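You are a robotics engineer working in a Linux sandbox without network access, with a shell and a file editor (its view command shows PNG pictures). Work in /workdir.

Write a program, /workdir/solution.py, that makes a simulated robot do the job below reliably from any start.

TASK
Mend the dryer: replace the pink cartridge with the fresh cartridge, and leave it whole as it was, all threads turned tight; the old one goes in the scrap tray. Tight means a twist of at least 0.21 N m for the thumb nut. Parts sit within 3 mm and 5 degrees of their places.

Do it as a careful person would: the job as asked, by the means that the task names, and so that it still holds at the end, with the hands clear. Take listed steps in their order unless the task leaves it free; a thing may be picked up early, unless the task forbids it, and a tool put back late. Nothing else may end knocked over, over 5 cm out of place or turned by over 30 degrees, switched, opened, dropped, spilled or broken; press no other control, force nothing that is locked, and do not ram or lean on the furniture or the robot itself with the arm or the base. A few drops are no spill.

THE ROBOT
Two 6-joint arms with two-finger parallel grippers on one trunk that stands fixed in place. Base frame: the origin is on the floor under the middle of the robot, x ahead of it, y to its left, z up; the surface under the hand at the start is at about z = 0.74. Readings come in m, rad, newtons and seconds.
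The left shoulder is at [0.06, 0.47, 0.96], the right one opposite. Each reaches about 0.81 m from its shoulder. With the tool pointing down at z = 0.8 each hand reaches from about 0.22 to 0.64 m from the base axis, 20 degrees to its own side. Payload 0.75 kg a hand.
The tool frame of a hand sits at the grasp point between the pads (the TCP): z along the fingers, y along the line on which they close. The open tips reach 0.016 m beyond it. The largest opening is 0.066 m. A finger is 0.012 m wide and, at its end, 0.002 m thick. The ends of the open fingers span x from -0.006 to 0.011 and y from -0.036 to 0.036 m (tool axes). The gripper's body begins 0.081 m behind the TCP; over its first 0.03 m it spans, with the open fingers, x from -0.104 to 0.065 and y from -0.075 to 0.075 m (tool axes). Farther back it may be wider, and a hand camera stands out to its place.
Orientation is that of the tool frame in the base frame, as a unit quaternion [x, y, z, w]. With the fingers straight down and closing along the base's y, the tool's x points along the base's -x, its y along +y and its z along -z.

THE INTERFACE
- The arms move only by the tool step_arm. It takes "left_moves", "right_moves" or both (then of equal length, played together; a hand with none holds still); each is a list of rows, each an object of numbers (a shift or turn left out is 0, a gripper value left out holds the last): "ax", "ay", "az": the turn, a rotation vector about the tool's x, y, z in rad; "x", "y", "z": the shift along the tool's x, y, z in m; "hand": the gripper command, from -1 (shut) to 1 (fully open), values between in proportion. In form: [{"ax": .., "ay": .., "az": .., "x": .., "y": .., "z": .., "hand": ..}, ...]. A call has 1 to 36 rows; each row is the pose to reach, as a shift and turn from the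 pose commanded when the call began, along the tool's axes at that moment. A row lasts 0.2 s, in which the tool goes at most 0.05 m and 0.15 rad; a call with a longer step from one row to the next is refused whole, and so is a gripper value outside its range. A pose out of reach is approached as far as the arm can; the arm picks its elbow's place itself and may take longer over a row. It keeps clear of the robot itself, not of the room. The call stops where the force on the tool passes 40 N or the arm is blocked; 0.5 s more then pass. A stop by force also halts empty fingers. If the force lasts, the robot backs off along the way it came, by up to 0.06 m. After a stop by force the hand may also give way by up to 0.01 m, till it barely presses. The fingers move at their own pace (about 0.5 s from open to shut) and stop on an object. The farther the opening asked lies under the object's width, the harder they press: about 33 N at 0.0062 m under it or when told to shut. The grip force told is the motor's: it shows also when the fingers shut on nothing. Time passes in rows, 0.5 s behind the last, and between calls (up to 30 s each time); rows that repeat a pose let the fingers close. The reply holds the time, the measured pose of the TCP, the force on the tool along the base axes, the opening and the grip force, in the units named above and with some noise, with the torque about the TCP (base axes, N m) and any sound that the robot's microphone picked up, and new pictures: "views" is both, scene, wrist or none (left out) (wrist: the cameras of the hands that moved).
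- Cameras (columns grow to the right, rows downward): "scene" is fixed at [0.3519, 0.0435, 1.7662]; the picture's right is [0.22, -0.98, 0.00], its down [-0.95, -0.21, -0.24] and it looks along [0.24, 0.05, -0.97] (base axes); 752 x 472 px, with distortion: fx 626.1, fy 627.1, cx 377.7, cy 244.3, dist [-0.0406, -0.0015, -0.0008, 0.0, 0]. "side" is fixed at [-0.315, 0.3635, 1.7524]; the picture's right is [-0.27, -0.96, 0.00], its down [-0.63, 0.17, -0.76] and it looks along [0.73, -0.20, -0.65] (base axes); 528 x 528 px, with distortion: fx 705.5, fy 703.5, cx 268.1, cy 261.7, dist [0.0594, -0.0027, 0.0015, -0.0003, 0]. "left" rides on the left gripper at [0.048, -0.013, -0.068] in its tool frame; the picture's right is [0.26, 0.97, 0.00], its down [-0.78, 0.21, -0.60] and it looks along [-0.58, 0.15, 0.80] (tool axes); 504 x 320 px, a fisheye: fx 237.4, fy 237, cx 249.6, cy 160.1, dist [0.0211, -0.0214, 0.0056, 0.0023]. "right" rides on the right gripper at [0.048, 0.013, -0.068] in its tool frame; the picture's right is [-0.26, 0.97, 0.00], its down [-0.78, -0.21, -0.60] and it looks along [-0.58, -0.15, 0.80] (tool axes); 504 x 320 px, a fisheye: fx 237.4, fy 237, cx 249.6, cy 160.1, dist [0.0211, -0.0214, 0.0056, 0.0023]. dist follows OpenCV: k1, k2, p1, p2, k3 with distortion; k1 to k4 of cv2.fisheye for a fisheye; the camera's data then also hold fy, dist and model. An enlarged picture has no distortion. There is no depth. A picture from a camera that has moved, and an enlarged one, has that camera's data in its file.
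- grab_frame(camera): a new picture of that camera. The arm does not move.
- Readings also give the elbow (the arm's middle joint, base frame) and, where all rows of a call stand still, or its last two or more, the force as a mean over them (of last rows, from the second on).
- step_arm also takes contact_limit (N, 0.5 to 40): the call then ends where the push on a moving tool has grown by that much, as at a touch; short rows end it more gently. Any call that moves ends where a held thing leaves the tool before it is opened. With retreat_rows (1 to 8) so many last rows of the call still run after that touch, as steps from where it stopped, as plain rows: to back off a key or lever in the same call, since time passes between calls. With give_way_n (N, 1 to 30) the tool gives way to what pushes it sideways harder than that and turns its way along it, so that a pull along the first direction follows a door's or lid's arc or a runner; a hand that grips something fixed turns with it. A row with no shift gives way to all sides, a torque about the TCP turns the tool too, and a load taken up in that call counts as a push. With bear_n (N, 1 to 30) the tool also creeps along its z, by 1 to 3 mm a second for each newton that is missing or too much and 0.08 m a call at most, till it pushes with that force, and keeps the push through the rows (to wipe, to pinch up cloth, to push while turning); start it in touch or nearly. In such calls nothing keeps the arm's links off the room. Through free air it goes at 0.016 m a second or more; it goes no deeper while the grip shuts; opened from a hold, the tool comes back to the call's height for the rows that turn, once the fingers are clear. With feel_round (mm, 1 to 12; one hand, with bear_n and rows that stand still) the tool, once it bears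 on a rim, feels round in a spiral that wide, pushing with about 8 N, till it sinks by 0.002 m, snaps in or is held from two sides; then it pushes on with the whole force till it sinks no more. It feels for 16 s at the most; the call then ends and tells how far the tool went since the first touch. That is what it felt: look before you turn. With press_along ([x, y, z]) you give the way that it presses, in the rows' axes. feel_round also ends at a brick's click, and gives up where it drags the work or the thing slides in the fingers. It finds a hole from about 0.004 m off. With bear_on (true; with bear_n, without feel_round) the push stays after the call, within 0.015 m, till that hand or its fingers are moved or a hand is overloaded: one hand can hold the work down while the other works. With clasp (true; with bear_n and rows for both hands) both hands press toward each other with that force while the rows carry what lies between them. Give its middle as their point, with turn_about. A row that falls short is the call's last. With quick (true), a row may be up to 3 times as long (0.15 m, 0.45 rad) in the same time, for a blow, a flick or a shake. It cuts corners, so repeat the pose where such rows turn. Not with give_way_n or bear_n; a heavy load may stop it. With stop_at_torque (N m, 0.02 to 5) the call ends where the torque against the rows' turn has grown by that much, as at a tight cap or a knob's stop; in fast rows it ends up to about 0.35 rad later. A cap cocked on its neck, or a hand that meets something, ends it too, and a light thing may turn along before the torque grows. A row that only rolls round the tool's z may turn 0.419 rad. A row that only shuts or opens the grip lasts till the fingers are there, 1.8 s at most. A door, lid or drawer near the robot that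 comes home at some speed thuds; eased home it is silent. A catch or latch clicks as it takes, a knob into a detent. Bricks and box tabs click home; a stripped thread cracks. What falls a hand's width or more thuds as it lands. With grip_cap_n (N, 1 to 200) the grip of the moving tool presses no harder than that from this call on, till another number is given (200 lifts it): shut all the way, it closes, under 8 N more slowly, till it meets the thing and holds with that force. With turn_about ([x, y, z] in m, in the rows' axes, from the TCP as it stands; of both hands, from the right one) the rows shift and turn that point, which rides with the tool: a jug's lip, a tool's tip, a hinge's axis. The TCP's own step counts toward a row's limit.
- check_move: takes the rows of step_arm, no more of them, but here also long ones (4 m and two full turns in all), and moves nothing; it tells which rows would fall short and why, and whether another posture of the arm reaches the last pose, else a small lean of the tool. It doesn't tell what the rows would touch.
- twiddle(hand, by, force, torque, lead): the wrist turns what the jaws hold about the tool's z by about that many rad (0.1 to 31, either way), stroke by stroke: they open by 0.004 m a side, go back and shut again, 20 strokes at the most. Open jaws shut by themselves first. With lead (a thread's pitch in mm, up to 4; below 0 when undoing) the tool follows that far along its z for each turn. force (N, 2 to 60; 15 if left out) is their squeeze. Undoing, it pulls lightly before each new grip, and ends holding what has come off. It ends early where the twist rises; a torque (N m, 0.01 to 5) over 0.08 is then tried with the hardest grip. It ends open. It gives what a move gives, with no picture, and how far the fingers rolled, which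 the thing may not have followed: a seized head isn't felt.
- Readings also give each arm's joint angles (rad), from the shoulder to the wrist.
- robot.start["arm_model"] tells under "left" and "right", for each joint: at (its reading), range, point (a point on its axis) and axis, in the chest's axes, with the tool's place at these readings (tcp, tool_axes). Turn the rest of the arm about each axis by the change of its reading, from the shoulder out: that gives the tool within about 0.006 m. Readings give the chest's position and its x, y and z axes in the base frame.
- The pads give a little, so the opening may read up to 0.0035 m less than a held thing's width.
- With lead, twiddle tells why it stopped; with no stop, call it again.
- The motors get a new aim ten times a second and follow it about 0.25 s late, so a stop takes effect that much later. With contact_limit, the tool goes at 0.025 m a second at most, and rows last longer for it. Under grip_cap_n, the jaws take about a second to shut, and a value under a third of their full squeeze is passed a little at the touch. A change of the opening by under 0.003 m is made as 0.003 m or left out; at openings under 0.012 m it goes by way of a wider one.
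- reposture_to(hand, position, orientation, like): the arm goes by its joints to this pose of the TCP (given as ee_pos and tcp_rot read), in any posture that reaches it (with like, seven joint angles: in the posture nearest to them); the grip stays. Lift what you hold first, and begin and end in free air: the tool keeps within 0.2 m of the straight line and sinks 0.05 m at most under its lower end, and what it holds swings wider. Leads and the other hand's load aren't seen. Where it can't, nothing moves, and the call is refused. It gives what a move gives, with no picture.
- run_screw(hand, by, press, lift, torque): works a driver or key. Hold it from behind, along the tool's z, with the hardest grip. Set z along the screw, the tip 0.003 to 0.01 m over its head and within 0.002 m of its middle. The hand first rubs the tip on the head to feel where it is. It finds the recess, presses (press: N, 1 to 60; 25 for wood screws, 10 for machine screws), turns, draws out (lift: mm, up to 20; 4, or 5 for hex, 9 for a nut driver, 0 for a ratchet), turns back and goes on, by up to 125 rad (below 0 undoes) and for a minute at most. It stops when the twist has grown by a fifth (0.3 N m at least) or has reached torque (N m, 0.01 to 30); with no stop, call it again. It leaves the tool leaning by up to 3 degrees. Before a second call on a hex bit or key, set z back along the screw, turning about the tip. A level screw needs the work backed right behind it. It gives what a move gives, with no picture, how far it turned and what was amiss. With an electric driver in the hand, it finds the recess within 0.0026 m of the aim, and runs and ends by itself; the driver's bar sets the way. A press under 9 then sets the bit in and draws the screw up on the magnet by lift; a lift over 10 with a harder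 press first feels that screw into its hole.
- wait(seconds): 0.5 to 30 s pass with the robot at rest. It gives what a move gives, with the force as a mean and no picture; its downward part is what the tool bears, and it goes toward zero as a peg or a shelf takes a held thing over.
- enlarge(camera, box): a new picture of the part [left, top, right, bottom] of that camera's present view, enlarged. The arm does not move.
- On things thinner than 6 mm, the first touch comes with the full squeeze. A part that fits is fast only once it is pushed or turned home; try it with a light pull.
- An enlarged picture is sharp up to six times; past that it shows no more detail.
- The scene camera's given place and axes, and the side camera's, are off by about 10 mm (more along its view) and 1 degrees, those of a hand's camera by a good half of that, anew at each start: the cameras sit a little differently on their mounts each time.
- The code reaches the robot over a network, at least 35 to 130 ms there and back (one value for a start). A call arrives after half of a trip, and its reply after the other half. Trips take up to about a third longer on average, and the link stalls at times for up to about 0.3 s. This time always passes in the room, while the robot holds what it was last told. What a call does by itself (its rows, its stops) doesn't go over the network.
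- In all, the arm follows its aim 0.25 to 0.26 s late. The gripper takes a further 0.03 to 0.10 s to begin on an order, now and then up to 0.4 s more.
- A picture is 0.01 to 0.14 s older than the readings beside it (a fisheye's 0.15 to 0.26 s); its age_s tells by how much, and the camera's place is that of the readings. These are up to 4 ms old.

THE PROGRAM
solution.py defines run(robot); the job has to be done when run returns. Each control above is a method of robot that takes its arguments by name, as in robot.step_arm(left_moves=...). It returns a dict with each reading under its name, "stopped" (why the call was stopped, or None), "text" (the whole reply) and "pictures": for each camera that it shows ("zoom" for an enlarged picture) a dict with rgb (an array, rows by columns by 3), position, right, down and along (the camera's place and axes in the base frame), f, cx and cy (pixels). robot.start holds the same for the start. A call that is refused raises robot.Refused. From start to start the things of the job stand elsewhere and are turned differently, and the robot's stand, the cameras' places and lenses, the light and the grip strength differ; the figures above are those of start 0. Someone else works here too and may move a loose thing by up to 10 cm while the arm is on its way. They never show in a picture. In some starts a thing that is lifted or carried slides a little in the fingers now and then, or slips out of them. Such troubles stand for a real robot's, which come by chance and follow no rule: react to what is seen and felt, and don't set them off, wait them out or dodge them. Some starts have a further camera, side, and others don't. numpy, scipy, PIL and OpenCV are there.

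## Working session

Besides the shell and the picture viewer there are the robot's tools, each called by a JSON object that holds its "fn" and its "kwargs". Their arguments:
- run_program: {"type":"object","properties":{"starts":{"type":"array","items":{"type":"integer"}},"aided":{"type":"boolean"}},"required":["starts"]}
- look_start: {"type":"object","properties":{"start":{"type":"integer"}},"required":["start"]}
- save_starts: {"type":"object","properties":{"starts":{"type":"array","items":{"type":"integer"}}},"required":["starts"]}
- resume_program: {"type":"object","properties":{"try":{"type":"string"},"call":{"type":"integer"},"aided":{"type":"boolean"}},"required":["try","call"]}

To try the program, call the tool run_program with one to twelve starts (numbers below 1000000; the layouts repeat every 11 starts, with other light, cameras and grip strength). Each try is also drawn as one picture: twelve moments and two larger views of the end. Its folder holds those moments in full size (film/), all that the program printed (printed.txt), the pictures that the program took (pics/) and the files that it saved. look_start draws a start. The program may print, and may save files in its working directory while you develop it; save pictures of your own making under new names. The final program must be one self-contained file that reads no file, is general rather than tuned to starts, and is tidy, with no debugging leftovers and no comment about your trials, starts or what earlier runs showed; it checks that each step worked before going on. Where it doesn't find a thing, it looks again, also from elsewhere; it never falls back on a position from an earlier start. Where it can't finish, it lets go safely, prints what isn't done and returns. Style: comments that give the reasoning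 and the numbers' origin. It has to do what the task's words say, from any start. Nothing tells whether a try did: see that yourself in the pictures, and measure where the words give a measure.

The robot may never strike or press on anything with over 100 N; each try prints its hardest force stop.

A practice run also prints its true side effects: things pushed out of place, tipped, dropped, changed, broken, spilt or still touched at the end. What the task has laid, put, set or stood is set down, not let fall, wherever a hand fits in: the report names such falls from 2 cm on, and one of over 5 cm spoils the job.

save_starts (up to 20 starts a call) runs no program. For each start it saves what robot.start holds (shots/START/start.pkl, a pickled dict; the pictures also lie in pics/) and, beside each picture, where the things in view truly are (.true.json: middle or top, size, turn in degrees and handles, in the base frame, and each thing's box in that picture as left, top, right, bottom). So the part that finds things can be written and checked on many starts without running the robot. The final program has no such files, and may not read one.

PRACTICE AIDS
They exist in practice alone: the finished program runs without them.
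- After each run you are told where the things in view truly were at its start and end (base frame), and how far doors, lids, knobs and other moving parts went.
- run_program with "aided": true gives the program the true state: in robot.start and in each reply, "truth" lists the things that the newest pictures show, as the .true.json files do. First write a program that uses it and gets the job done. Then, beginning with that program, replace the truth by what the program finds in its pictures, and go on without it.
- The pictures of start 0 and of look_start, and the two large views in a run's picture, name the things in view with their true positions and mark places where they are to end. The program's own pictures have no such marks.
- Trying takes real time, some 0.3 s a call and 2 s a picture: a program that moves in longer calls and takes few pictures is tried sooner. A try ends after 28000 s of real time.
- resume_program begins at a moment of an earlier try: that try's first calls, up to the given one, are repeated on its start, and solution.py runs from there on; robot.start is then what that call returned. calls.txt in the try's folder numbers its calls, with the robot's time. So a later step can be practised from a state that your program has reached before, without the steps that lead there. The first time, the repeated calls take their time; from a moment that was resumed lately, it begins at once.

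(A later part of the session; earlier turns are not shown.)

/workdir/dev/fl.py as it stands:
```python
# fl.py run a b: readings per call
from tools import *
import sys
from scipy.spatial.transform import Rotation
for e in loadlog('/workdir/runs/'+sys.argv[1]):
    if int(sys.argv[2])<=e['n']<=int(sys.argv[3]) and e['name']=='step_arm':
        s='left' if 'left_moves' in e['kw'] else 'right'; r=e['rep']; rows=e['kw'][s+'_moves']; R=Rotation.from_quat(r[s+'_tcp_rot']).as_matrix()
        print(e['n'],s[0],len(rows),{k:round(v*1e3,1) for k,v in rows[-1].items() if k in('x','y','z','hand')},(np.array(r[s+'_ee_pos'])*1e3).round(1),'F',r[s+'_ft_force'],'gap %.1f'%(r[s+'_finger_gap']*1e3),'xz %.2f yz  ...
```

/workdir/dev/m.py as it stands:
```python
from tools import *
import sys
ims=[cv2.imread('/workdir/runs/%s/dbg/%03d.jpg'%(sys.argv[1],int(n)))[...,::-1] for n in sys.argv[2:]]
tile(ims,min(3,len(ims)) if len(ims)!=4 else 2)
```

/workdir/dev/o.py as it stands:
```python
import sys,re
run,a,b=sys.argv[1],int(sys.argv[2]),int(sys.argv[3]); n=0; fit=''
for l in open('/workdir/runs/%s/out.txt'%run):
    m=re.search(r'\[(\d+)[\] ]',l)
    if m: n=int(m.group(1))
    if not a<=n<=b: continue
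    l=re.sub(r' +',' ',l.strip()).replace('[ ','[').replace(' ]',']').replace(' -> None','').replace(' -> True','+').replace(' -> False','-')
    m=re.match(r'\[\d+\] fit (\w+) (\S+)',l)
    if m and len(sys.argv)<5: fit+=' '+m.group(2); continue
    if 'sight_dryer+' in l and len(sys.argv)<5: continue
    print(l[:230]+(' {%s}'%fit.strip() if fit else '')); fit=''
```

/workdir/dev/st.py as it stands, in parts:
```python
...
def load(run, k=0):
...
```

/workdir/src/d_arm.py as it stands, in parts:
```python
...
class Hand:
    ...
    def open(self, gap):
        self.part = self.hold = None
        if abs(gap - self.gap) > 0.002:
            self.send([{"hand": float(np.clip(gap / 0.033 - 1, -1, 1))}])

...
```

```bash
cd /workdir; python3 dev/o.py 032_start27 195 240 | cut -c1-200 | head -50
```

```text
[199] sight_hold+ pinch [3. 0. 13.8] tilt [-8.7 -0.2] gap 39.1 {0.55}
[202] sight_hold+ pinch [3. 0.1 13.8] tilt [-8.7 -0.2] gap 39.1 {0.56}
[202 t352] set_down L tray[483.2 18.7 744.]
[204] tray_has_moved-
[206] sight_hold+ pinch [3. 0. 13.8] tilt [-8.7 -0.2] gap 39.1 {0.60}
[211] lower+ foot [-75.4 -209.7 17.] tilt [0.7 -0.7] dz lat
[217] lower- foot [-71.7 -213.2 3.1] tilt [-0. -0.] dz 6.2 6.5 1.0 0.2 0.0 0.0 lat 3.4 1.3 1.6 1.0 1.5 1.7
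[222] sight_part pink [-71.6 -213.6 4.] tilt 0.0 err [1. 0.8 0.3 -2.2 0.4 0.9] {0.54}
[222 t376] bring fresh rod
[222] plan -> Leg(5.72 left lean 45 table[440. 160. 740.]) (8s)
[222 t376] pick fresh left lean 45
[225] sight_part fresh [129.2 -63.8 -0.1] tilt 0.0 err [-0.1 5.6 5.3 -1.9 -0.8 1.7] {0.63}
[236] sight_part fresh [129.2 -63.8 -0.1] tilt 0.0 err [-0.6 6.1 5.3 -2.2 -0.8 1.7] {0.60}
Trying again: the fingers did not close on the fresh cartridge
```

```bash
cd /workdir; python3 dev/fl.py 032_start27 222 242; grep -A12 "did not close" runs/032_start27/out.txt | cut -c1-150 | head -20; cd dev; python3 m.py 032_start27 225 236
```

```text
223 l 20 {'x': 18.4, 'y': 271.2, 'z': 12.9} [668.1 217.8 844.9] F [3.1, -1.6, 2.4] gap 66.0 xz -0.69 yz -0.01 
226 l 5 {'x': -8.4, 'y': -1.4, 'z': 36.9} [673.3 191.8 816.8] F [-19.6, 5.7, 2.8] gap 66.0 xz -0.68 yz -0.02 
227 l 2 {'x': -5.9, 'y': 1.9, 'z': -2.4} [677.6 190.9 821. ] F [-18.9, 4.7, 2.5] gap 66.0 xz -0.68 yz 0.00 
228 l 2 {'x': -4.6, 'y': 0.2, 'z': -3.0} [677.6 189.3 824.4] F [-17.1, 4.4, 2.1] gap 66.0 xz -0.68 yz 0.00 
229 l 2 {'x': 2.0, 'y': 2.1, 'z': -4.6} [676.5 189.2 824.4] F [-9.6, 2.5, 0.8] gap 66.0 xz -0.68 yz -0.00 
230 l 2 {'x': 4.6, 'y': 0.2, 'z': 3.7} [677.  188.9 824.9] F [-9.3, 2.3, 2.2] gap 66.0 xz -0.68 yz 0.00 
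231 l 2 {'x': -0.0, 'y': -0.0, 'z': -1.1} [677.  188.9 824.8] F [-13.4, 3.1, 2.0] gap 66.0 xz -0.68 yz 0.00 
232 l 2 {'x': -0.2, 'y': 0.0, 'z': -1.3} [676.8 189.  824.7] F [-7.0, 1.4, 1.5] gap 66.0 xz -0.68 yz 0.00 
233 l 2 {'x': 0.4, 'y': -0.0, 'z': -0.6} [676.7 189.1 824.6] F [0.6, -0.5, 1.0] gap 66.0 xz -0.68 yz 0.00 
234 l 5 {'x': 11.0, 'y': -9.0, 'z': 44.2} [680.2 173.  791.3] F [4.5, -0.9, 2.3] gap 66.0 xz -0.69 yz 0.02 
237 l 3 {'x': -23.2, 'y': 3.4, 'z': -14.7} [680.2 169.8 793.1] F [-5.0, 0.8, -2.4] gap 66.0 xz -0.69 yz 0.02 
238 l 2 {'x': -3.6, 'y': 0.1, 'z': -3.0} [681.1 168.2 800.5] F [18.4, -5.5, -5.2] gap 66.0 xz -0.69 yz 0.04 
239 l 3 {'x': 2.1, 'y': -5.7, 'z': -4.7} [672.8 167.8 807.4] F [-9.4, 4.2, -1.4] gap 66.0 xz -0.54 yz 0.05 
240 l 3 {'x': -8.8, 'y': 7.6, 'z': -15.5} [675.7 166.9 819.7] F [17.9, -6.3, -3.2] gap 66.0 xz -0.56 yz 0.07 
241 l 4 {'x': 12.7, 'y': -1.1, 'z': 10.1} [675.9 170.2 818.3] F [-7.1, 0.9, 2.1] gap 66.0 xz -0.55 yz 0.07 
242 l 4 {'x': -2.5, 'y': 1.9, 'z': -1.0} [678.5 169.6 822.1] F [-17.7, 6.0, 1.8] gap 66.0 xz -0.56 yz 0.07 
Trying again: the fingers did not close on the fresh cartridge
[244 t420] get_clear L fresh
[246 t423] get_clear R fresh
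[246 t423] search fresh
      [250] spot fresh cartridge 0.63 [736.  81. 730.] tilt 89
    [250] search -> True fallen [719.  83. 760.] tilt 90  (13s)
Trying again: no hand can take the fresh cartridge where it has to go
[250 t442] get_clear L fresh
[250 t442] get_clear R fresh
[250 t442] search fresh
      [252] spot fresh cartridge 0.63 [737.  81. 729.] tilt 89
    [252] search -> True fallen [719.  83. 760.] tilt 90  (3s)
Trying again: no hand can take the fresh cartridge where it has to go
```

```bash
cd /workdir; cat > dev/j.py <<'E'
import pickle,sys,numpy as np
np.set_printoptions(precision=3,suppress=True,linewidth=200)
L=pickle.load(open('/workdir/runs/%s/log.pkl'%sys.argv[1],'rb'))
for e in L[int(sys.argv[2]):int(sys.argv[3])+1]:
    r=e['rep']; s='right' if 'right_moves' in e['kw'] else 'left'
    if s+'_joint angles' in r: print(e['n'],e['name'][:5],np.delete(r[s+'_joint angles'],2),np.array(r[s+'_ee_pos'])*1e3,[l for l in r.get('text','').split('\n') if 'short' in l or 'reach' in l][:1])
E
python3 dev/j.py 032_start27 223 244 | cut -c1-260; grep "^.\{0,4\}\[22[2-9]\|^.\{0,8\}\[23" runs/032_start27/out.txt | head; python3 - <<'E'
import pickle
L=pickle.load(open('/workdir/runs/032_start27/log.pkl','rb')); print(L[239]['rep']['text'][:900])
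E
```

```text
223 step_ [ 0.211  1.035  0.777  0.761  1.042 -1.344] [668.1 217.8 844.9] []
224 wait [ 0.211  1.035  0.778  0.761  1.042 -1.344] [668.  217.8 844.5] []
226 step_ [ 0.253  1.164  0.611  0.733  1.052 -1.272] [673.3 191.8 816.8] []
227 step_ [ 0.257  1.171  0.579  0.712  1.056 -1.258] [677.6 190.9 821. ] []
228 step_ [ 0.258  1.173  0.564  0.707  1.066 -1.243] [677.6 189.3 824.4] []
229 step_ [ 0.258  1.173  0.565  0.707  1.072 -1.246] [676.5 189.2 824.4] []
230 step_ [ 0.258  1.173  0.565  0.71   1.068 -1.255] [677.  188.9 824.9] []
231 step_ [ 0.258  1.173  0.564  0.71   1.068 -1.255] [677.  188.9 824.8] []
232 step_ [ 0.258  1.173  0.564  0.71   1.07  -1.255] [676.8 189.  824.7] []
233 step_ [ 0.258  1.173  0.565  0.712  1.07  -1.257] [676.7 189.1 824.6] []
234 step_ [ 0.288  1.23   0.571  0.73   0.958 -1.262] [680.2 173.  791.3] []
235 wait [ 0.288  1.23   0.571  0.73   0.958 -1.262] [680. 173. 791.] []
237 step_ [ 0.293  1.236  0.55   0.714  0.967 -1.243] [680.2 169.8 793.1] []
238 step_ [ 0.297  1.22   0.562  0.716  0.958 -1.251] [681.1 168.2 800.5] []
239 step_ [ 0.344  1.246  0.408  0.454  1.103 -1.018] [672.8 167.8 807.4] []
240 step_ [ 0.346  1.213  0.44   0.454  1.079 -1.021] [675.7 166.9 819.7] []
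241 step_ [ 0.339  1.215  0.438  0.459  1.087 -1.031] [675.9 170.2 818.3] []
242 step_ [ 0.337  1.232  0.393  0.457  1.107 -1.014] [678.5 169.6 822.1] []
243 step_ [ 0.337  1.23   0.398  0.454  1.108 -1.012] [677.9 170.2 821.9] []
244 step_ [ 0.333  1.227  0.407  0.454  1.103 -1.012] [678.6 172.7 821.4] []
    [222] sight_part -> None pink [ -71.6 -213.6    4. ] tilt 0.0 err [ 1.   0.8  0.3 -2.2  0.4  0.9] 
[222 t376] bring fresh rod
    [222] plan -> Leg(5.72 left lean 45 table[440. 160. 740.])  (8s)
[222 t376] pick fresh left lean 45
    [225] sight_part -> None fresh [129.2 -63.8  -0.1] tilt 0.0 err [-0.1  5.6  5.3 -1.9 -0.8  1.7] 
      [236] fit cart 0.60 [0.3 0.1 0.4 0.4]
    [236] sight_part -> None fresh [129.2 -63.8  -0.1] tilt 0.0 err [-0.6  6.1  5.3 -2.2 -0.8  1.7] 
clock: 413.2
left_ee_pos: [0.6728, 0.1678, 0.8074]
left_tcp_rot: [0.554, 0.782, -0.143, 0.247]
left_ft_force: [-9.4, 4.2, -1.4]
left_ft_torque: [-0.05, -0.1, -0.02]
left_finger_gap: 0.066
left_gripper_force: 0.0
left_joint angles: [0.344, 1.246, 0.0, 0.408, 0.454, 1.103, -1.018]
left_elbow: [0.346, 0.3681, 0.9989]
right_ee_pos: [0.3203, -0.3306, 1.0713]
right_tcp_rot: [-0.246, 0.969, 0.008, 0.003]
right_ft_force: [0.4, -0.7, 0.0]
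right_ft_torque: [0.02, 0.01, 0.02]
right_finger_gap: 0.066
right_gripper_force: 0.0
right_joint angles: [0.482, -0.218, 0.0, 1.772, 0.014, 1.58, -0.017]
right_elbow: [0.0539, -0.4729, 1.2661]
left joints allow a turn about the tool's z of: [1.92, -4.014]
chest position: [-0.0, 0.0001, 0.96]
chest axes: [[1.0, 0.0, 0.0], [0.0, 1.0, 0.0], [0.0, 0.0, 1.0]]
```

View /workdir/pics/m.png

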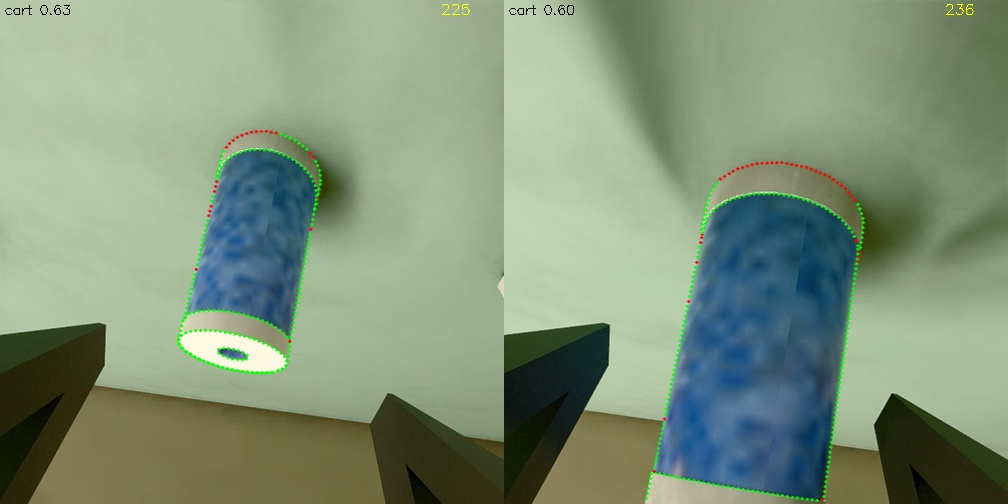

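```bash
cd /workdir; python3 - <<'E'
import pickle,glob,numpy as np
np.set_printoptions(precision=2,suppress=True,linewidth=200)
for r in sorted(glob.glob('runs/03[02]_*')+glob.glob('runs/02[157]_*')):
    L=pickle.load(open(r+'/log.pkl','rb'))
    J=np.array([np.delete(e['rep'][s+'_joint angles'],2) for e in L for s in ('left','right') if 'left_joint angles' in e['rep']])
    print(r[5:],'sh max %.2f elbow min %.2f wrist %.2f..%.2f fore %.2f'%(J[:,1].max(),J[:,2].min(),J[:,4].min(),J[:,4].max(),abs(J[:,3]).max()),end=' ;; ')
E
```

```text
021_start0 sh max 1.16 elbow min 0.44 wrist 0.63..1.88 fore 0.83 ;; 021_start1 sh max 1.01 elbow min 0.65 wrist 0.58..1.76 fore 0.84 ;; 021_start2 sh max 1.14 elbow min 0.61 wrist 0.62..1.77 fore 0.77 ;; 021_start4 sh max 1.06 elbow min 0.52 wrist 0.53..1.86 fore 0.07 ;; 021_start5 sh max 1.23 elbow min 0.62 wrist 0.62..1.85 fore 1.12 ;; 021_start6 sh max 1.09 elbow min 0.58 wrist 0.53..1.94 fore 0.52 ;; 025_start10 sh max 1.13 elbow min 0.55 wrist 0.62..1.87 fore 0.11 ;; 025_start3 sh max 1.05 elbow min 0.61 wrist 0.52..1.86 fore 0.06 ;; 025_start7 sh max 1.02 elbow min 0.63 wrist 0.62..1.82 fore 0.15 ;; 025_start8 sh max 1.24 elbow min 0.37 wrist 0.56..1.83 fore 0.12 ;; 025_start9 sh max 1.22 elbow min 0.33 wrist 0.40..2.11 fore 1.51 ;; 027_start11 sh max 1.16 elbow min 0.42 wrist 0.74..1.91 fore 0.83 ;; 027_start12 sh max 1.01 elbow min 0.43 wrist 0.52..1.85 fore 0.99 ;; 027_start13 sh max 1.13 elbow min 0.54 wrist 0.72..1.81 fore 0.83 ;; 027_start16 sh max 1.23 elbow min 0.47 wrist 0.52..1.82 fore 1.12 ;; 030_start3 sh max 1.09 elbow min 0.34 wrist 0.80..1.98 fore 0.98 ;; 030_start4 sh max 1.16 elbow min 0.29 wrist 0.63..1.86 fore 0.05 ;; 030_start6 sh max 1.10 elbow min 0.53 wrist 0.44..2.20 fore 1.50 ;; 030_start8 sh max 1.24 elbow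 min 0.30 wrist 0.67..1.83 fore 1.50 ;; 032_start14 sh max 1.08 elbow min 0.42 wrist 0.51..1.96 fore 0.08 ;; 032_start15 sh max 1.17 elbow min 0.26 wrist 0.49..2.04 fore 0.07 ;; 032_start17 sh max 1.09 elbow min 0.57 wrist 0.55..1.86 fore 0.47 ;; 032_start18 sh max 1.04 elbow min 0.24 wrist 0.62..2.04 fore 0.14 ;; 032_start19 sh max 1.12 elbow min 0.46 wrist -1.59..2.17 fore 3.06 ;; 032_start20 sh max 1.07 elbow min 0.44 wrist 0.58..1.87 fore 0.15 ;; 032_start21 sh max 0.98 elbow min 0.40 wrist -1.59..2.20 fore 3.06 ;; 032_start22 sh max 1.17 elbow min 0.24 wrist -1.60..2.08 fore 3.06 ;; 032_start23 sh max 1.01 elbow min 0.42 wrist 0.51..2.16 fore 0.52 ;; 032_start24 sh max 0.94 elbow min 0.46 wrist -1.60..1.86 fore 3.06 ;; 032_start27 sh max 1.25 elbow min 0.36 wrist 0.69..1.86 fore 0.76 ;; 032_start33 sh max 1.15 elbow min 0.60 wrist 0.63..1.81 fore 0.81 ;; 
```

```bash
cd /workdir; grep -n "Trying\|While\|STOP" runs/032_start23/out.txt | cut -c1-150; grep -n "Trying\|While\|STOP\|search ->" runs/032_start22/out.txt | cut -c1-150;  grep -n "Trying\|While\|STOP\|search ->" runs/032_start33/out.txt | cut -c1-150
```

```text
33:Trying again: the nut is not where it was
78:   [180] STOP stopped in row 16 (left hand): the held thing left the tool; the commanded pose is now the measured one
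79:Trying again: the jacket slipped out
237:Trying again: the fresh cartridge does not go onto the rod
286:   [475] STOP stopped in row 2 (left hand): the arm was blocked; the commanded pose is now the measured one
287:Trying again: the left arm was stopped: stopped in row 2 (left hand): the arm was blocked; the commanded pose is now the measured one
298:While getting clear: nothing bears the fresh cartridge
308:While getting clear: nothing bears the fresh cartridge
318:While getting clear: nothing bears the fresh cartridge
523:   [893] STOP stopped in row 4 (left hand): the torque grew by the amount asked; the commanded pose is now the measured one
49:   [146] STOP stopped in row 6 (left hand): the held thing left the tool; the commanded pose is now the measured one
50:Trying again: the lid slipped out
55:    [151] search -> True fallen [465. 168. 754.] tilt 180  (11s)
71:    [192] search -> True table [369. 168. 754.] tilt 0  (21s)
123:Trying again: the tray has been moved
139:    [305] search -> True table [439.  19. 778.] tilt 0  
150:Trying again: the tray has been moved
166:    [351] search -> True table [440.  35. 778.] tilt 0  (12s)
179:Trying again: the tray has been moved
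193:    [399] search -> True table [439.  36. 778.] tilt 0  (13s)
305:   [608] STOP stopped in row 5 (left hand): the held thing left the tool; the commanded pose is now the measured one
306:Trying again: the lid slipped out
311:    [614] search -> True table [370. 168. 754.] tilt 0  (11s)
323:   [635] STOP stopped in row 6 (left hand): the held thing left the tool; the commanded pose is now the measured one
324:Trying again: the lid slipped out
334:    [673] search -> False fallen [363. 165. 760.] tilt 136  (107s)
355:    [719] search -> True table [327. 147. 754.] tilt 0  (9s)
464:   [904] STOP stopped in row 3 (left hand): the torque grew by the amount asked; the commanded pose is now the measured one
474:    [925] search -> True tray [601. -53. 778.] tilt 0  (10s)
214:Trying again: the lid is not where it was
219:    [465] search -> True table [344. 112. 754.] tilt 0  (10s)
367:   [701] STOP stopped in row 5 (left hand): the torque grew by the amount asked; the commanded pose is now the measured one
377:    [720] search -> True tray [598. -87. 778.] tilt 0  (11s)
```

```bash
cd /workdir; sed -n 26,40p runs/032_start23/out.txt | cut -c1-170; python3 dev/o.py 032_start23 330 420 | cut -c1-210 | head -50
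```

```text
[90 t143] set_down L table[420. 340. 740.]
      [94] fit nut 0.53 [-0.   0.1  0.1  0.2]
    [94] sight_hold -> True pinch [-1.7  0.3 12.5] tilt [ 0.9 -0.6] gap 30.3 
    [98] lower -> True foot [-131.9  111.3   14. ] tilt [-0.8  0.3] dz 2.9 lat 2.5 
    [105] lower -> False foot [-129.8  111.     1. ] tilt [-1.5  0.5] dz 4.3 3.4 3.3 1.6 0.3 -0.1 0.2 lat 1.9 1.5 1.9 1.7 1.3 2.0 3.8 
      [110] fit nut -0.22 [-0.7  3.1 -3.5 17.9]
      [110] fit nut 0.13 [-1.   3.3 -3.2 19.2]
Trying again: the nut is not where it was
[110 t168] get_clear L nut
[111 t171] get_clear R nut
[111 t171] search nut
      [115] spot nut 0.57 [418. 338. 750.] tilt 1
    [115] search -> True table [418. 338. 748.] tilt 0  (5s)
[115 t177] bring lid table
    [115] plan -> Leg(2.20 left lean 0 table[360. 220. 740.])  (7s)
[331] sight_hold+ pinch [2.8 -0. 12.] tilt [0.9 -0.8] gap 37.4 {0.62}
[331] sight_both -> [553.8 226.3 886.5] foot [0.1 -1.7 146.5] tilt [0.3 -0.] {0.57}
[337] sight_hold+ pinch [2.8 -0. 12.] tilt [0.9 -0.8] gap 37.4 {0.63}
[337] sight_both -> [555.3 228.4 891.8] foot [1.6 0.4 151.8] tilt [-0.2 -0.1] {0.60}
[337] line_up -> [556.1 229.8 957.9] foot [1.6 0.4 151.8] tilt [-0.2 -0.1]
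[342] lower- foot [1.4 0.1 146.2] tilt [-0.5 -0.1] dz 4.2 1.2 0.0 0.1 0.0 lat 0.7 0.8 0.5 0.4 0.4
[344] sight_hold+ pinch [2.8 -0. 12.] tilt [0.9 -0.8] gap 37.4 {0.63}
[344] sight_both -> [554.9 228.1 886.5] foot [1.2 0. 146.5] tilt [-0.5 0.1] {0.58}
[350] sight_hold+ pinch [2.8 -0. 12.] tilt [0.9 -0.8] gap 37.4 {0.62}
[350] sight_both -> [553.6 229.3 891.7] foot [-0.1 1.2 151.6] tilt [0.4 -0.4] {0.60}
[350] line_up -> [556.1 229.8 957.9] foot [-0.1 1.2 151.6] tilt [0.4 -0.4]
[356] lower- foot [0.5 0.8 146.1] tilt [-0.3 -0.2] dz 2.6 2.7 0.1 0.0 0.1 0.0 lat 0.6 1.3 0.7 0.7 0.8 1.0
[358] sight_hold+ pinch [2.8 -0. 11.9] tilt [0.9 -0.7] gap 37.4 {0.62}
[358] sight_both -> [554.2 228.5 886.4] foot [0.5 0.5 146.4] tilt [-0.3 -0.1] {0.57}
[363] sight_hold+ pinch [2.8 -0. 12.] tilt [0.9 -0.7] gap 37.4 {0.61}
[363] sight_both -> [552.8 227.2 892.4] foot [-0.9 -0.8 152.3] tilt [0.6 -0.3] {0.57}
[365] sight_hold+ pinch [2.8 -0. 11.9] tilt [0.9 -0.8] gap 37.4 {0.61}
[365] sight_both -> [552.8 227.4 892.6] foot [-0.9 -0.7 152.6] tilt [0.6 -0.3] {0.57}
[365] line_up -> [556.1 229.8 957.9] foot [-0.9 -0.7 152.6] tilt [0.6 -0.3]
[371] lower- foot [0.6 -1.4 146.7] tilt [0.1 -0.1] dz 2.3 2.2 0.7 0.5 0.2 0.0 lat 0.5 0.8 1.1 1.3 1.2 1.2
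[373] sight_hold+ pinch [2.8 -0. 12.] tilt [0.9 -0.7] gap 37.4 {0.62}
[373] sight_both -> [554.4 226.5 886.5] foot [0.7 -1.6 146.5] tilt [0.1 0.] {0.57}
[380] sight_hold+ pinch [2.8 -0. 12.] tilt [0.9 -0.7] gap 37.4 {0.63}
[380] sight_both -> [555.2 227.4 891.3] foot [1.5 -0.7 151.3] tilt [-0.5 0.1] {0.58}
[380] line_up -> [556.1 229.8 958.] foot [1.5 -0.7 151.3] tilt [-0.5 0.1]
[387] lower- foot [2. -0.4 146.7] tilt [-1. 0.4] dz 0.3 0.1 3.9 0.3 0.0 0.0 0.0 lat 0.9 2.3 2.1 0.1 0.5 0.8 1.1
[389] sight_hold+ pinch [2.8 -0. 11.9] tilt [0.9 -0.7] gap 37.4 {0.62}
[389] sight_both -> [555.4 227.4 886.5] foot [1.8 -0.7 146.5] tilt [-0.8 0.4] {0.57}
Trying again: the fresh cartridge does not go onto the rod
[389 t588] get_clear L fresh
[392] sight_hold+ pinch [2.8 -0. 12.] tilt [0.9 -0.7] gap 37.4 {0.63}
[395] sight_hold+ pinch [2.7 -0. 12.] tilt [0.9 -0.7] gap 37.4 {0.63}
[395 t594] set_down L table[340. 420. 740.]
[398] sight_hold+ pinch [2.7 -0. 12.1] tilt [0.9 -0.7] gap 37.4 {0.30 0.57}
[402] lower+ foot [-216.1 191.8 12.6] tilt [0.5 -0.2] dz 3.7 lat 0.2
[408] lower- foot [-212.2 192.1 -0.2] tilt [-0.5 -0.] dz 2.7 2.4 2.8 2.7 2.0 0.1 lat 2.4 0.7 2.4 1.5 0.9 1.2
[413] sight_part fresh [-212.6 190.4 -0.] tilt 0.1 err [-7.2 -2.6 -2.2 5.4 1.3 -1.5] {0.61}
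[413 t619] get_clear R fresh
[413 t619] search fresh
[416] spot fresh cartridge 0.60 [346. 423. 786.] tilt 2
[416] search+ table [346. 426. 778.] tilt 0 (3s)
[416] plan -> Leg(0.11 left lean 0 rod[553.7 228. 771.])
[416 t624] pick fresh left lean 0
[419] sight_part fresh [-206.7 193.2 -0.1] tilt 0.1 err [-0.4 2.5 -1.9 5.6 1.2 -2.4] {0.65}
```

```bash
cd /workdir; head -25 runs/032_start23/out.txt | cut -c1-170; python3 dev/o.py 032_start23 420 560 | grep -v sight_hold | cut -c1-210 | head -60; cd dev; python3 m.py 032_start23 5 110 344 350 358 365
```

```text
      [5] fit fingers 0.71 [3.  9.1 5.8 0.3]
      [9] fit dryer 0.49 [-18.2   6.1   1.4   7.1]
      [9] fit dryer 0.45 [-18.2   6.1   1.4   7. ]
[10 t19] bring nut table
    [10] plan -> Leg(1.60 left lean 0 table[420. 340. 740.])  
[10 t19] pick nut left lean 0
      [14] fit base 0.60 [-0.2  4.6 -0.6  0.4]
    [14] sight_dryer -> True err [-2.61 -0.29 -3.72  7.05 -1.5  -0.97] 
      [14] fit nut 0.58 [ 0.8 -0.1  0.6  1.1]
    [14] sight_part -> None nut [  0.1   0.4 134.9] tilt 0.1 err [-2.7 -0.7 -3.7  7.2 -1.5 -1. ] 
      [18] fit base 0.59 [-0.1 -0.   0.1  0.5]
    [18] sight_dryer -> True err [-3.9  -0.32 -3.68  7.04 -2.01 -1.43] 
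      [18] fit nut 0.55 [ 0.5 -0.5 -1.1  1.4]
    [18] sight_part -> None nut [ -0.6   0.4 135.3] tilt 0.3 err [-3.2 -0.7 -3.8  7.2 -1.8 -1.4] 
[21 t38] unscrew L
    [28] comes_away -> False foot [ -0.7  -0.3 135.7] tilt [0.9 0.4] 
    [37] comes_away -> False foot [ -0.4  -0.4 136.8] tilt [1.3 0.6] 
    [45] comes_away -> False foot [ -0.3  -0.2 138.8] tilt [0.4 0.2] 
    [53] comes_away -> False foot [ -0.2  -0.9 139.2] tilt [0.4 0.3] 
    [61] comes_away -> False foot [ -0.6  -0.  140.3] tilt [0.6 0.5] 
    [71] comes_away -> False foot [ -0.4  -0.5 142.1] tilt [0.3 0.6] 
    [79] comes_away -> False foot [ -0.4  -0.3 143.2] tilt [ 0.3 -0.2] 
    [87] comes_away -> True foot [ -0.8   0.2 152.7] tilt [ 0.6 -0. ] 
      [90] fit nut 0.57 [-0.3  1.4  1.6  0.9]
    [90] sight_hold -> True pinch [-1.6  0.3 12.5] tilt [ 0.8 -0.5] gap 30.3 
[425] sight_part fresh [-206.7 193.9 -0.1] tilt 0.1 err [-0.8 -1.5 -1.9 4.6 1.2 -2.4] {0.55}
[431 t646] mount L
[435] sight_both -> [586.5 194.7 892.5] foot [32.8 -33.3 152.5] tilt [-2.7 2.6] {0.45}
[441] sight_both -> [556.9 226.5 895.3] foot [3.2 -1.6 155.3] tilt [-0.2 -0.5] {0.34}
[445] sight_both -> [554.3 227.4 893.8] foot [0.6 -0.6 153.8] tilt [0.3 0.1] {0.35}
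[445] line_up -> [554.4 228. 954.7] foot [0.6 -0.6 153.8] tilt [0.3 0.1]
[455] lower+ foot [0.3 0.1 135.] tilt [0. 0.6] dz 2.2 2.6 1.0 2.2 0.1 2.0 1.0 2.7 3.2 1.8 lat 0.9 0.7 0.8 1.4 1.5 0.9 1.0 0.9 0.4 0.6
[463] lower- foot [4.6 6.9 106.3] tilt [-1.6 -0.3] dz 0.5 0.3 -0.2 lat 12.5 12.7 12.5
[475] STOP stopped in row 2 (left hand): the arm was blocked; the commanded pose is now the measured one
Trying again: the left arm was stopped: stopped in row 2 (left hand): the arm was blocked; the commanded pose is now the measured one
[475 t702] get_clear L fresh
[478 t706] set_down L table[340. 420. 740.]
[485] lower+ foot [-213.3 191.6 13.8] tilt [0.1 0.1] dz 2.4 lat 0.4
[497] lower+ foot [-213.7 192.3 -25.2] tilt [0.6 -0.3] dz 2.7 3.7 3.1 3.1 3.5 2.6 3.1 3.4 4.0 4.2 3.3 2.3 lat 0.6 0.6 0.2 0.2 1.1 0.0 0.8 1.5 0.9 0.7 1.7 1.4
While getting clear: nothing bears the fresh cartridge
[500 t738] set_down L table[340. 420. 740.]
[507] lower+ foot [-213.8 192.9 13.4] tilt [-0.2 -0.1] dz lat
[518] lower+ foot [-212. 191.3 -25.3] tilt [0.6 -0.3] dz 3.6 3.6 3.5 3.4 4.2 3.8 3.8 3.5 3.3 3.5 2.5 lat 0.9 2.3 0.4 2.2 1.7 2.5 0.4 0.6 1.1 1.4 1.1
While getting clear: nothing bears the fresh cartridge
[521 t765] set_down L table[340. 420. 740.]
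[528] lower+ foot [-214. 192.4 13.3] tilt [0.7 -0.2] dz 3.5 lat 2.1
[540] lower+ foot [-212.3 192. -25.] tilt [0.4 -0.1] dz 3.4 4.3 3.9 3.4 3.1 2.5 3.1 3.1 3.0 3.2 3.5 1.7 lat 0.5 1.1 0.7 1.6 2.7 1.4 0.3 1.1 0.4 0.1 1.4 0.2
While getting clear: nothing bears the fresh cartridge
[546] lower- foot [-211.3 192.5 -40.1] tilt [0.3 -0.6] dz 4.6 4.7 4.2 1.4 0.1 0.1 lat 0.0 0.6 0.8 0.1 0.4 0.8
[549 t798] get_clear R fresh
[549 t798] search fresh
[553] spot fresh cartridge 0.60 [342. 452. 768.] tilt 90
[553] search+ fallen [342. 456. 760.] tilt 90 (3s)
[553] plan -> Leg(5.07 left lean -42 table[340. 420. 740.]) (20s)
[553 t806] pick fresh left lean -42
[558] sight_part fresh [-243.6 253.8 19.9] tilt 90.2 err [0.2 0.4 9.4 5.8 -1.3 -4.5] {0.57}
```

View /workdir/pics/m.png

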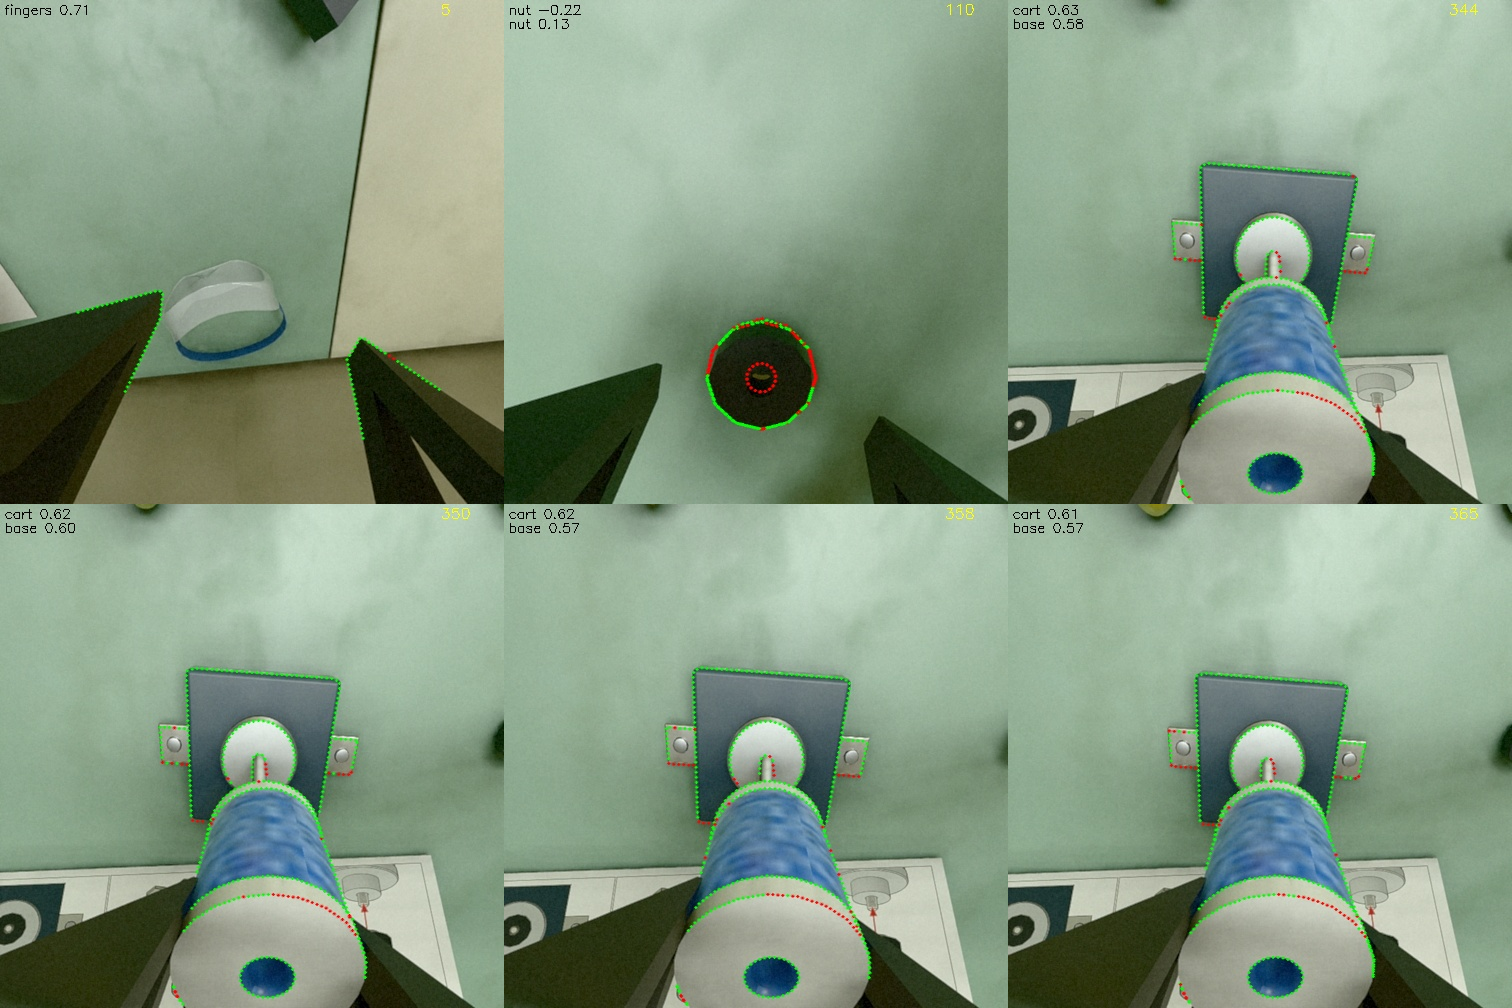

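```bash
cd /workdir; awk '/mount L/{c++} c==1||c==2' runs/032_start23/out.txt | grep "mount\|sight_dryer\|fit base" | cut -c1-120 | awk 'NR<14||NR>40' | head -40; python3 dev/fl.py 032_start23 455 478; cd dev; python3 m.py 032_start23 $(awk '/mount L/{c++} c==1' ../runs/032_start23/out.txt | grep "fit base" | head -2 | sed 's/.*\[\([0-9]*\)\] fit.*/\1/') 435 441 445 465
```

```text
[280 t474] mount L
      [283] fit base 0.56 [ 2.7 -2.  -1.7  0.7]
    [283] sight_dryer -> True err [ 5.32 -1.56 -3.83  7.32  1.49 -1.76] 
      [288] fit base 0.57 [ 3.   0.  -0.8  1.5]
    [288] sight_dryer -> True err [ 4.37  1.14 -4.44  6.19  0.6  -0.83] 
      [292] fit base 0.61 [ 0.2 -0.3 -0.   0.5]
    [292] sight_dryer -> True err [ 3.77  2.7  -4.29  5.8   0.37 -0.64] 
      [295] fit base 0.61 [-0.1  0.1  0.1  0.1]
    [295] sight_dryer -> True err [ 3.68  3.21 -4.26  5.67  0.39 -0.62] 
      [305] fit base 0.61 [ 0.2 -0.1  0.3  0.2]
    [305] sight_dryer -> True err [ 3.52  3.73 -3.92  5.48  0.33 -0.66] 
      [310] fit base 0.60 [ 0.4 -0.1 -0.1  0.1]
    [310] sight_dryer -> True err [ 3.82  4.01 -3.94  5.36  0.32 -0.57] 
      [441] fit base 0.34 [-4.9  1.5  2.2  0.5]
    [441] sight_dryer -> True err [ 4.15  2.77  4.64  4.22 -2.79 -0.32] 
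      [445] fit base 0.35 [-0.   0.   1.3  0.2]
    [445] sight_dryer -> True err [ 4.6   2.3   5.96  4.39 -2.67 -0.52] 
455 l 2 {'x': -1.2, 'y': -0.0, 'z': 3.2} [550.3 226.4 931.5] F [6.9, -5.1, 1.6] gap 39.1 xz 0.44 yz 0.01 
456 l 2 {'x': -11.6, 'y': 0.4, 'z': 13.1} [550.4 226.9 921.5] F [1.4, -0.4, 2.4] gap 39.1 xz 0.44 yz 0.00 
457 l 2 {'x': -5.6, 'y': 0.3, 'z': 8.3} [552.9 227.9 916.4] F [2.7, -0.3, 4.2] gap 39.1 xz 0.45 yz 0.01 
458 l 2 {'x': -6.9, 'y': -0.9, 'z': 5.5} [554.  231.  911.5] F [2.3, 1.2, 6.0] gap 39.1 xz 0.45 yz 0.00 
459 l 3 {'x': -9.6, 'y': 0.7, 'z': 4.1} [555.3 234.7 905.9] F [8.3, 0.9, 8.9] gap 39.1 xz 0.45 yz 0.01 
460 l 3 {'x': -13.9, 'y': 1.1, 'z': 4.1} [555.8 235.8 903.4] F [4.7, 6.9, 10.0] gap 39.1 xz 0.45 yz 0.01 
461 l 2 {'x': -8.6, 'y': 0.8, 'z': -2.0} [555.6 236.1 902.9] F [2.0, 10.8, 9.9] gap 39.1 xz 0.46 yz 0.01 
462 l 2 {'x': -8.7, 'y': 0.7, 'z': -2.1} [555.3 236.1 902.6] F [4.1, 11.5, 12.0] gap 39.1 xz 0.46 yz 0.01 
463 l 2 {'x': -8.6, 'y': 0.6, 'z': -2.0} [552.8 232.3 902.8] F [10.6, 7.1, 15.8] gap 39.1 xz 0.46 yz 0.01 
466 l 7 {'x': 57.0, 'y': -4.5, 'z': 5.8} [542.5 204.1 893.4] F [7.3, -12.0, 1.7] gap 37.4 xz 0.43 yz 0.02 
467 l 4 {'x': 9.4, 'y': -14.3, 'z': 29.4} [546.5 208.  891.8] F [1.1, -11.7, 8.7] gap 37.4 xz 0.45 yz 0.03 
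468 l 2 {'x': 16.0, 'y': -4.5, 'z': -5.6} [557.4 240.3 901.7] F [6.5, -7.1, 5.8] gap 37.4 xz 0.45 yz 0.01 
469 l 2 {'x': -10.8, 'y': 6.7, 'z': -7.8} [554.8 256.  885.7] F [-11.3, 6.9, -0.4] gap 37.4 xz 0.44 yz -0.04 
470 l 5 {'x': -30.2, 'y': 10.0, 'z': 3.1} [557.6 242.5 878. ] F [-0.9, 6.2, 4.9] gap 37.4 xz 0.45 yz -0.01 
471 l 3 {'x': -20.6, 'y': 3.1, 'z': 3.0} [558.9 241.6 875.7] F [5.6, 5.8, 12.5] gap 37.4 xz 0.46 yz 0.00 
472 l 2 {'x': -12.4, 'y': 0.6, 'z': -3.9} [558.6 241.5 874.9] F [9.7, 6.4, 10.9] gap 37.4 xz 0.47 yz 0.01 
473 l 2 {'x': -12.4, 'y': 0.3, 'z': -3.9} [557.9 241.8 875. ] F [4.0, 14.9, 9.1] gap 37.4 xz 0.47 yz 0.02 
474 l 2 {'x': -10.5, 'y': 5.0, 'z': -7.5} [557.5 241.7 874.5] F [1.4, 19.9, 10.0] gap 37.4 xz 0.48 yz 0.00 
475 l 2 {'x': -10.5, 'y': 5.6, 'z': -7.5} [559.1 242.8 873. ] F [8.5, -5.7, 0.1] gap 37.4 xz 0.48 yz -0.01 STOP
476 l 12 {'x': 43.2, 'y': -0.2, 'z': -79.5} [557.3 244.7 951.3] F [0.1, 0.3, -4.7] gap 37.4 xz 0.48 yz -0.02 
```

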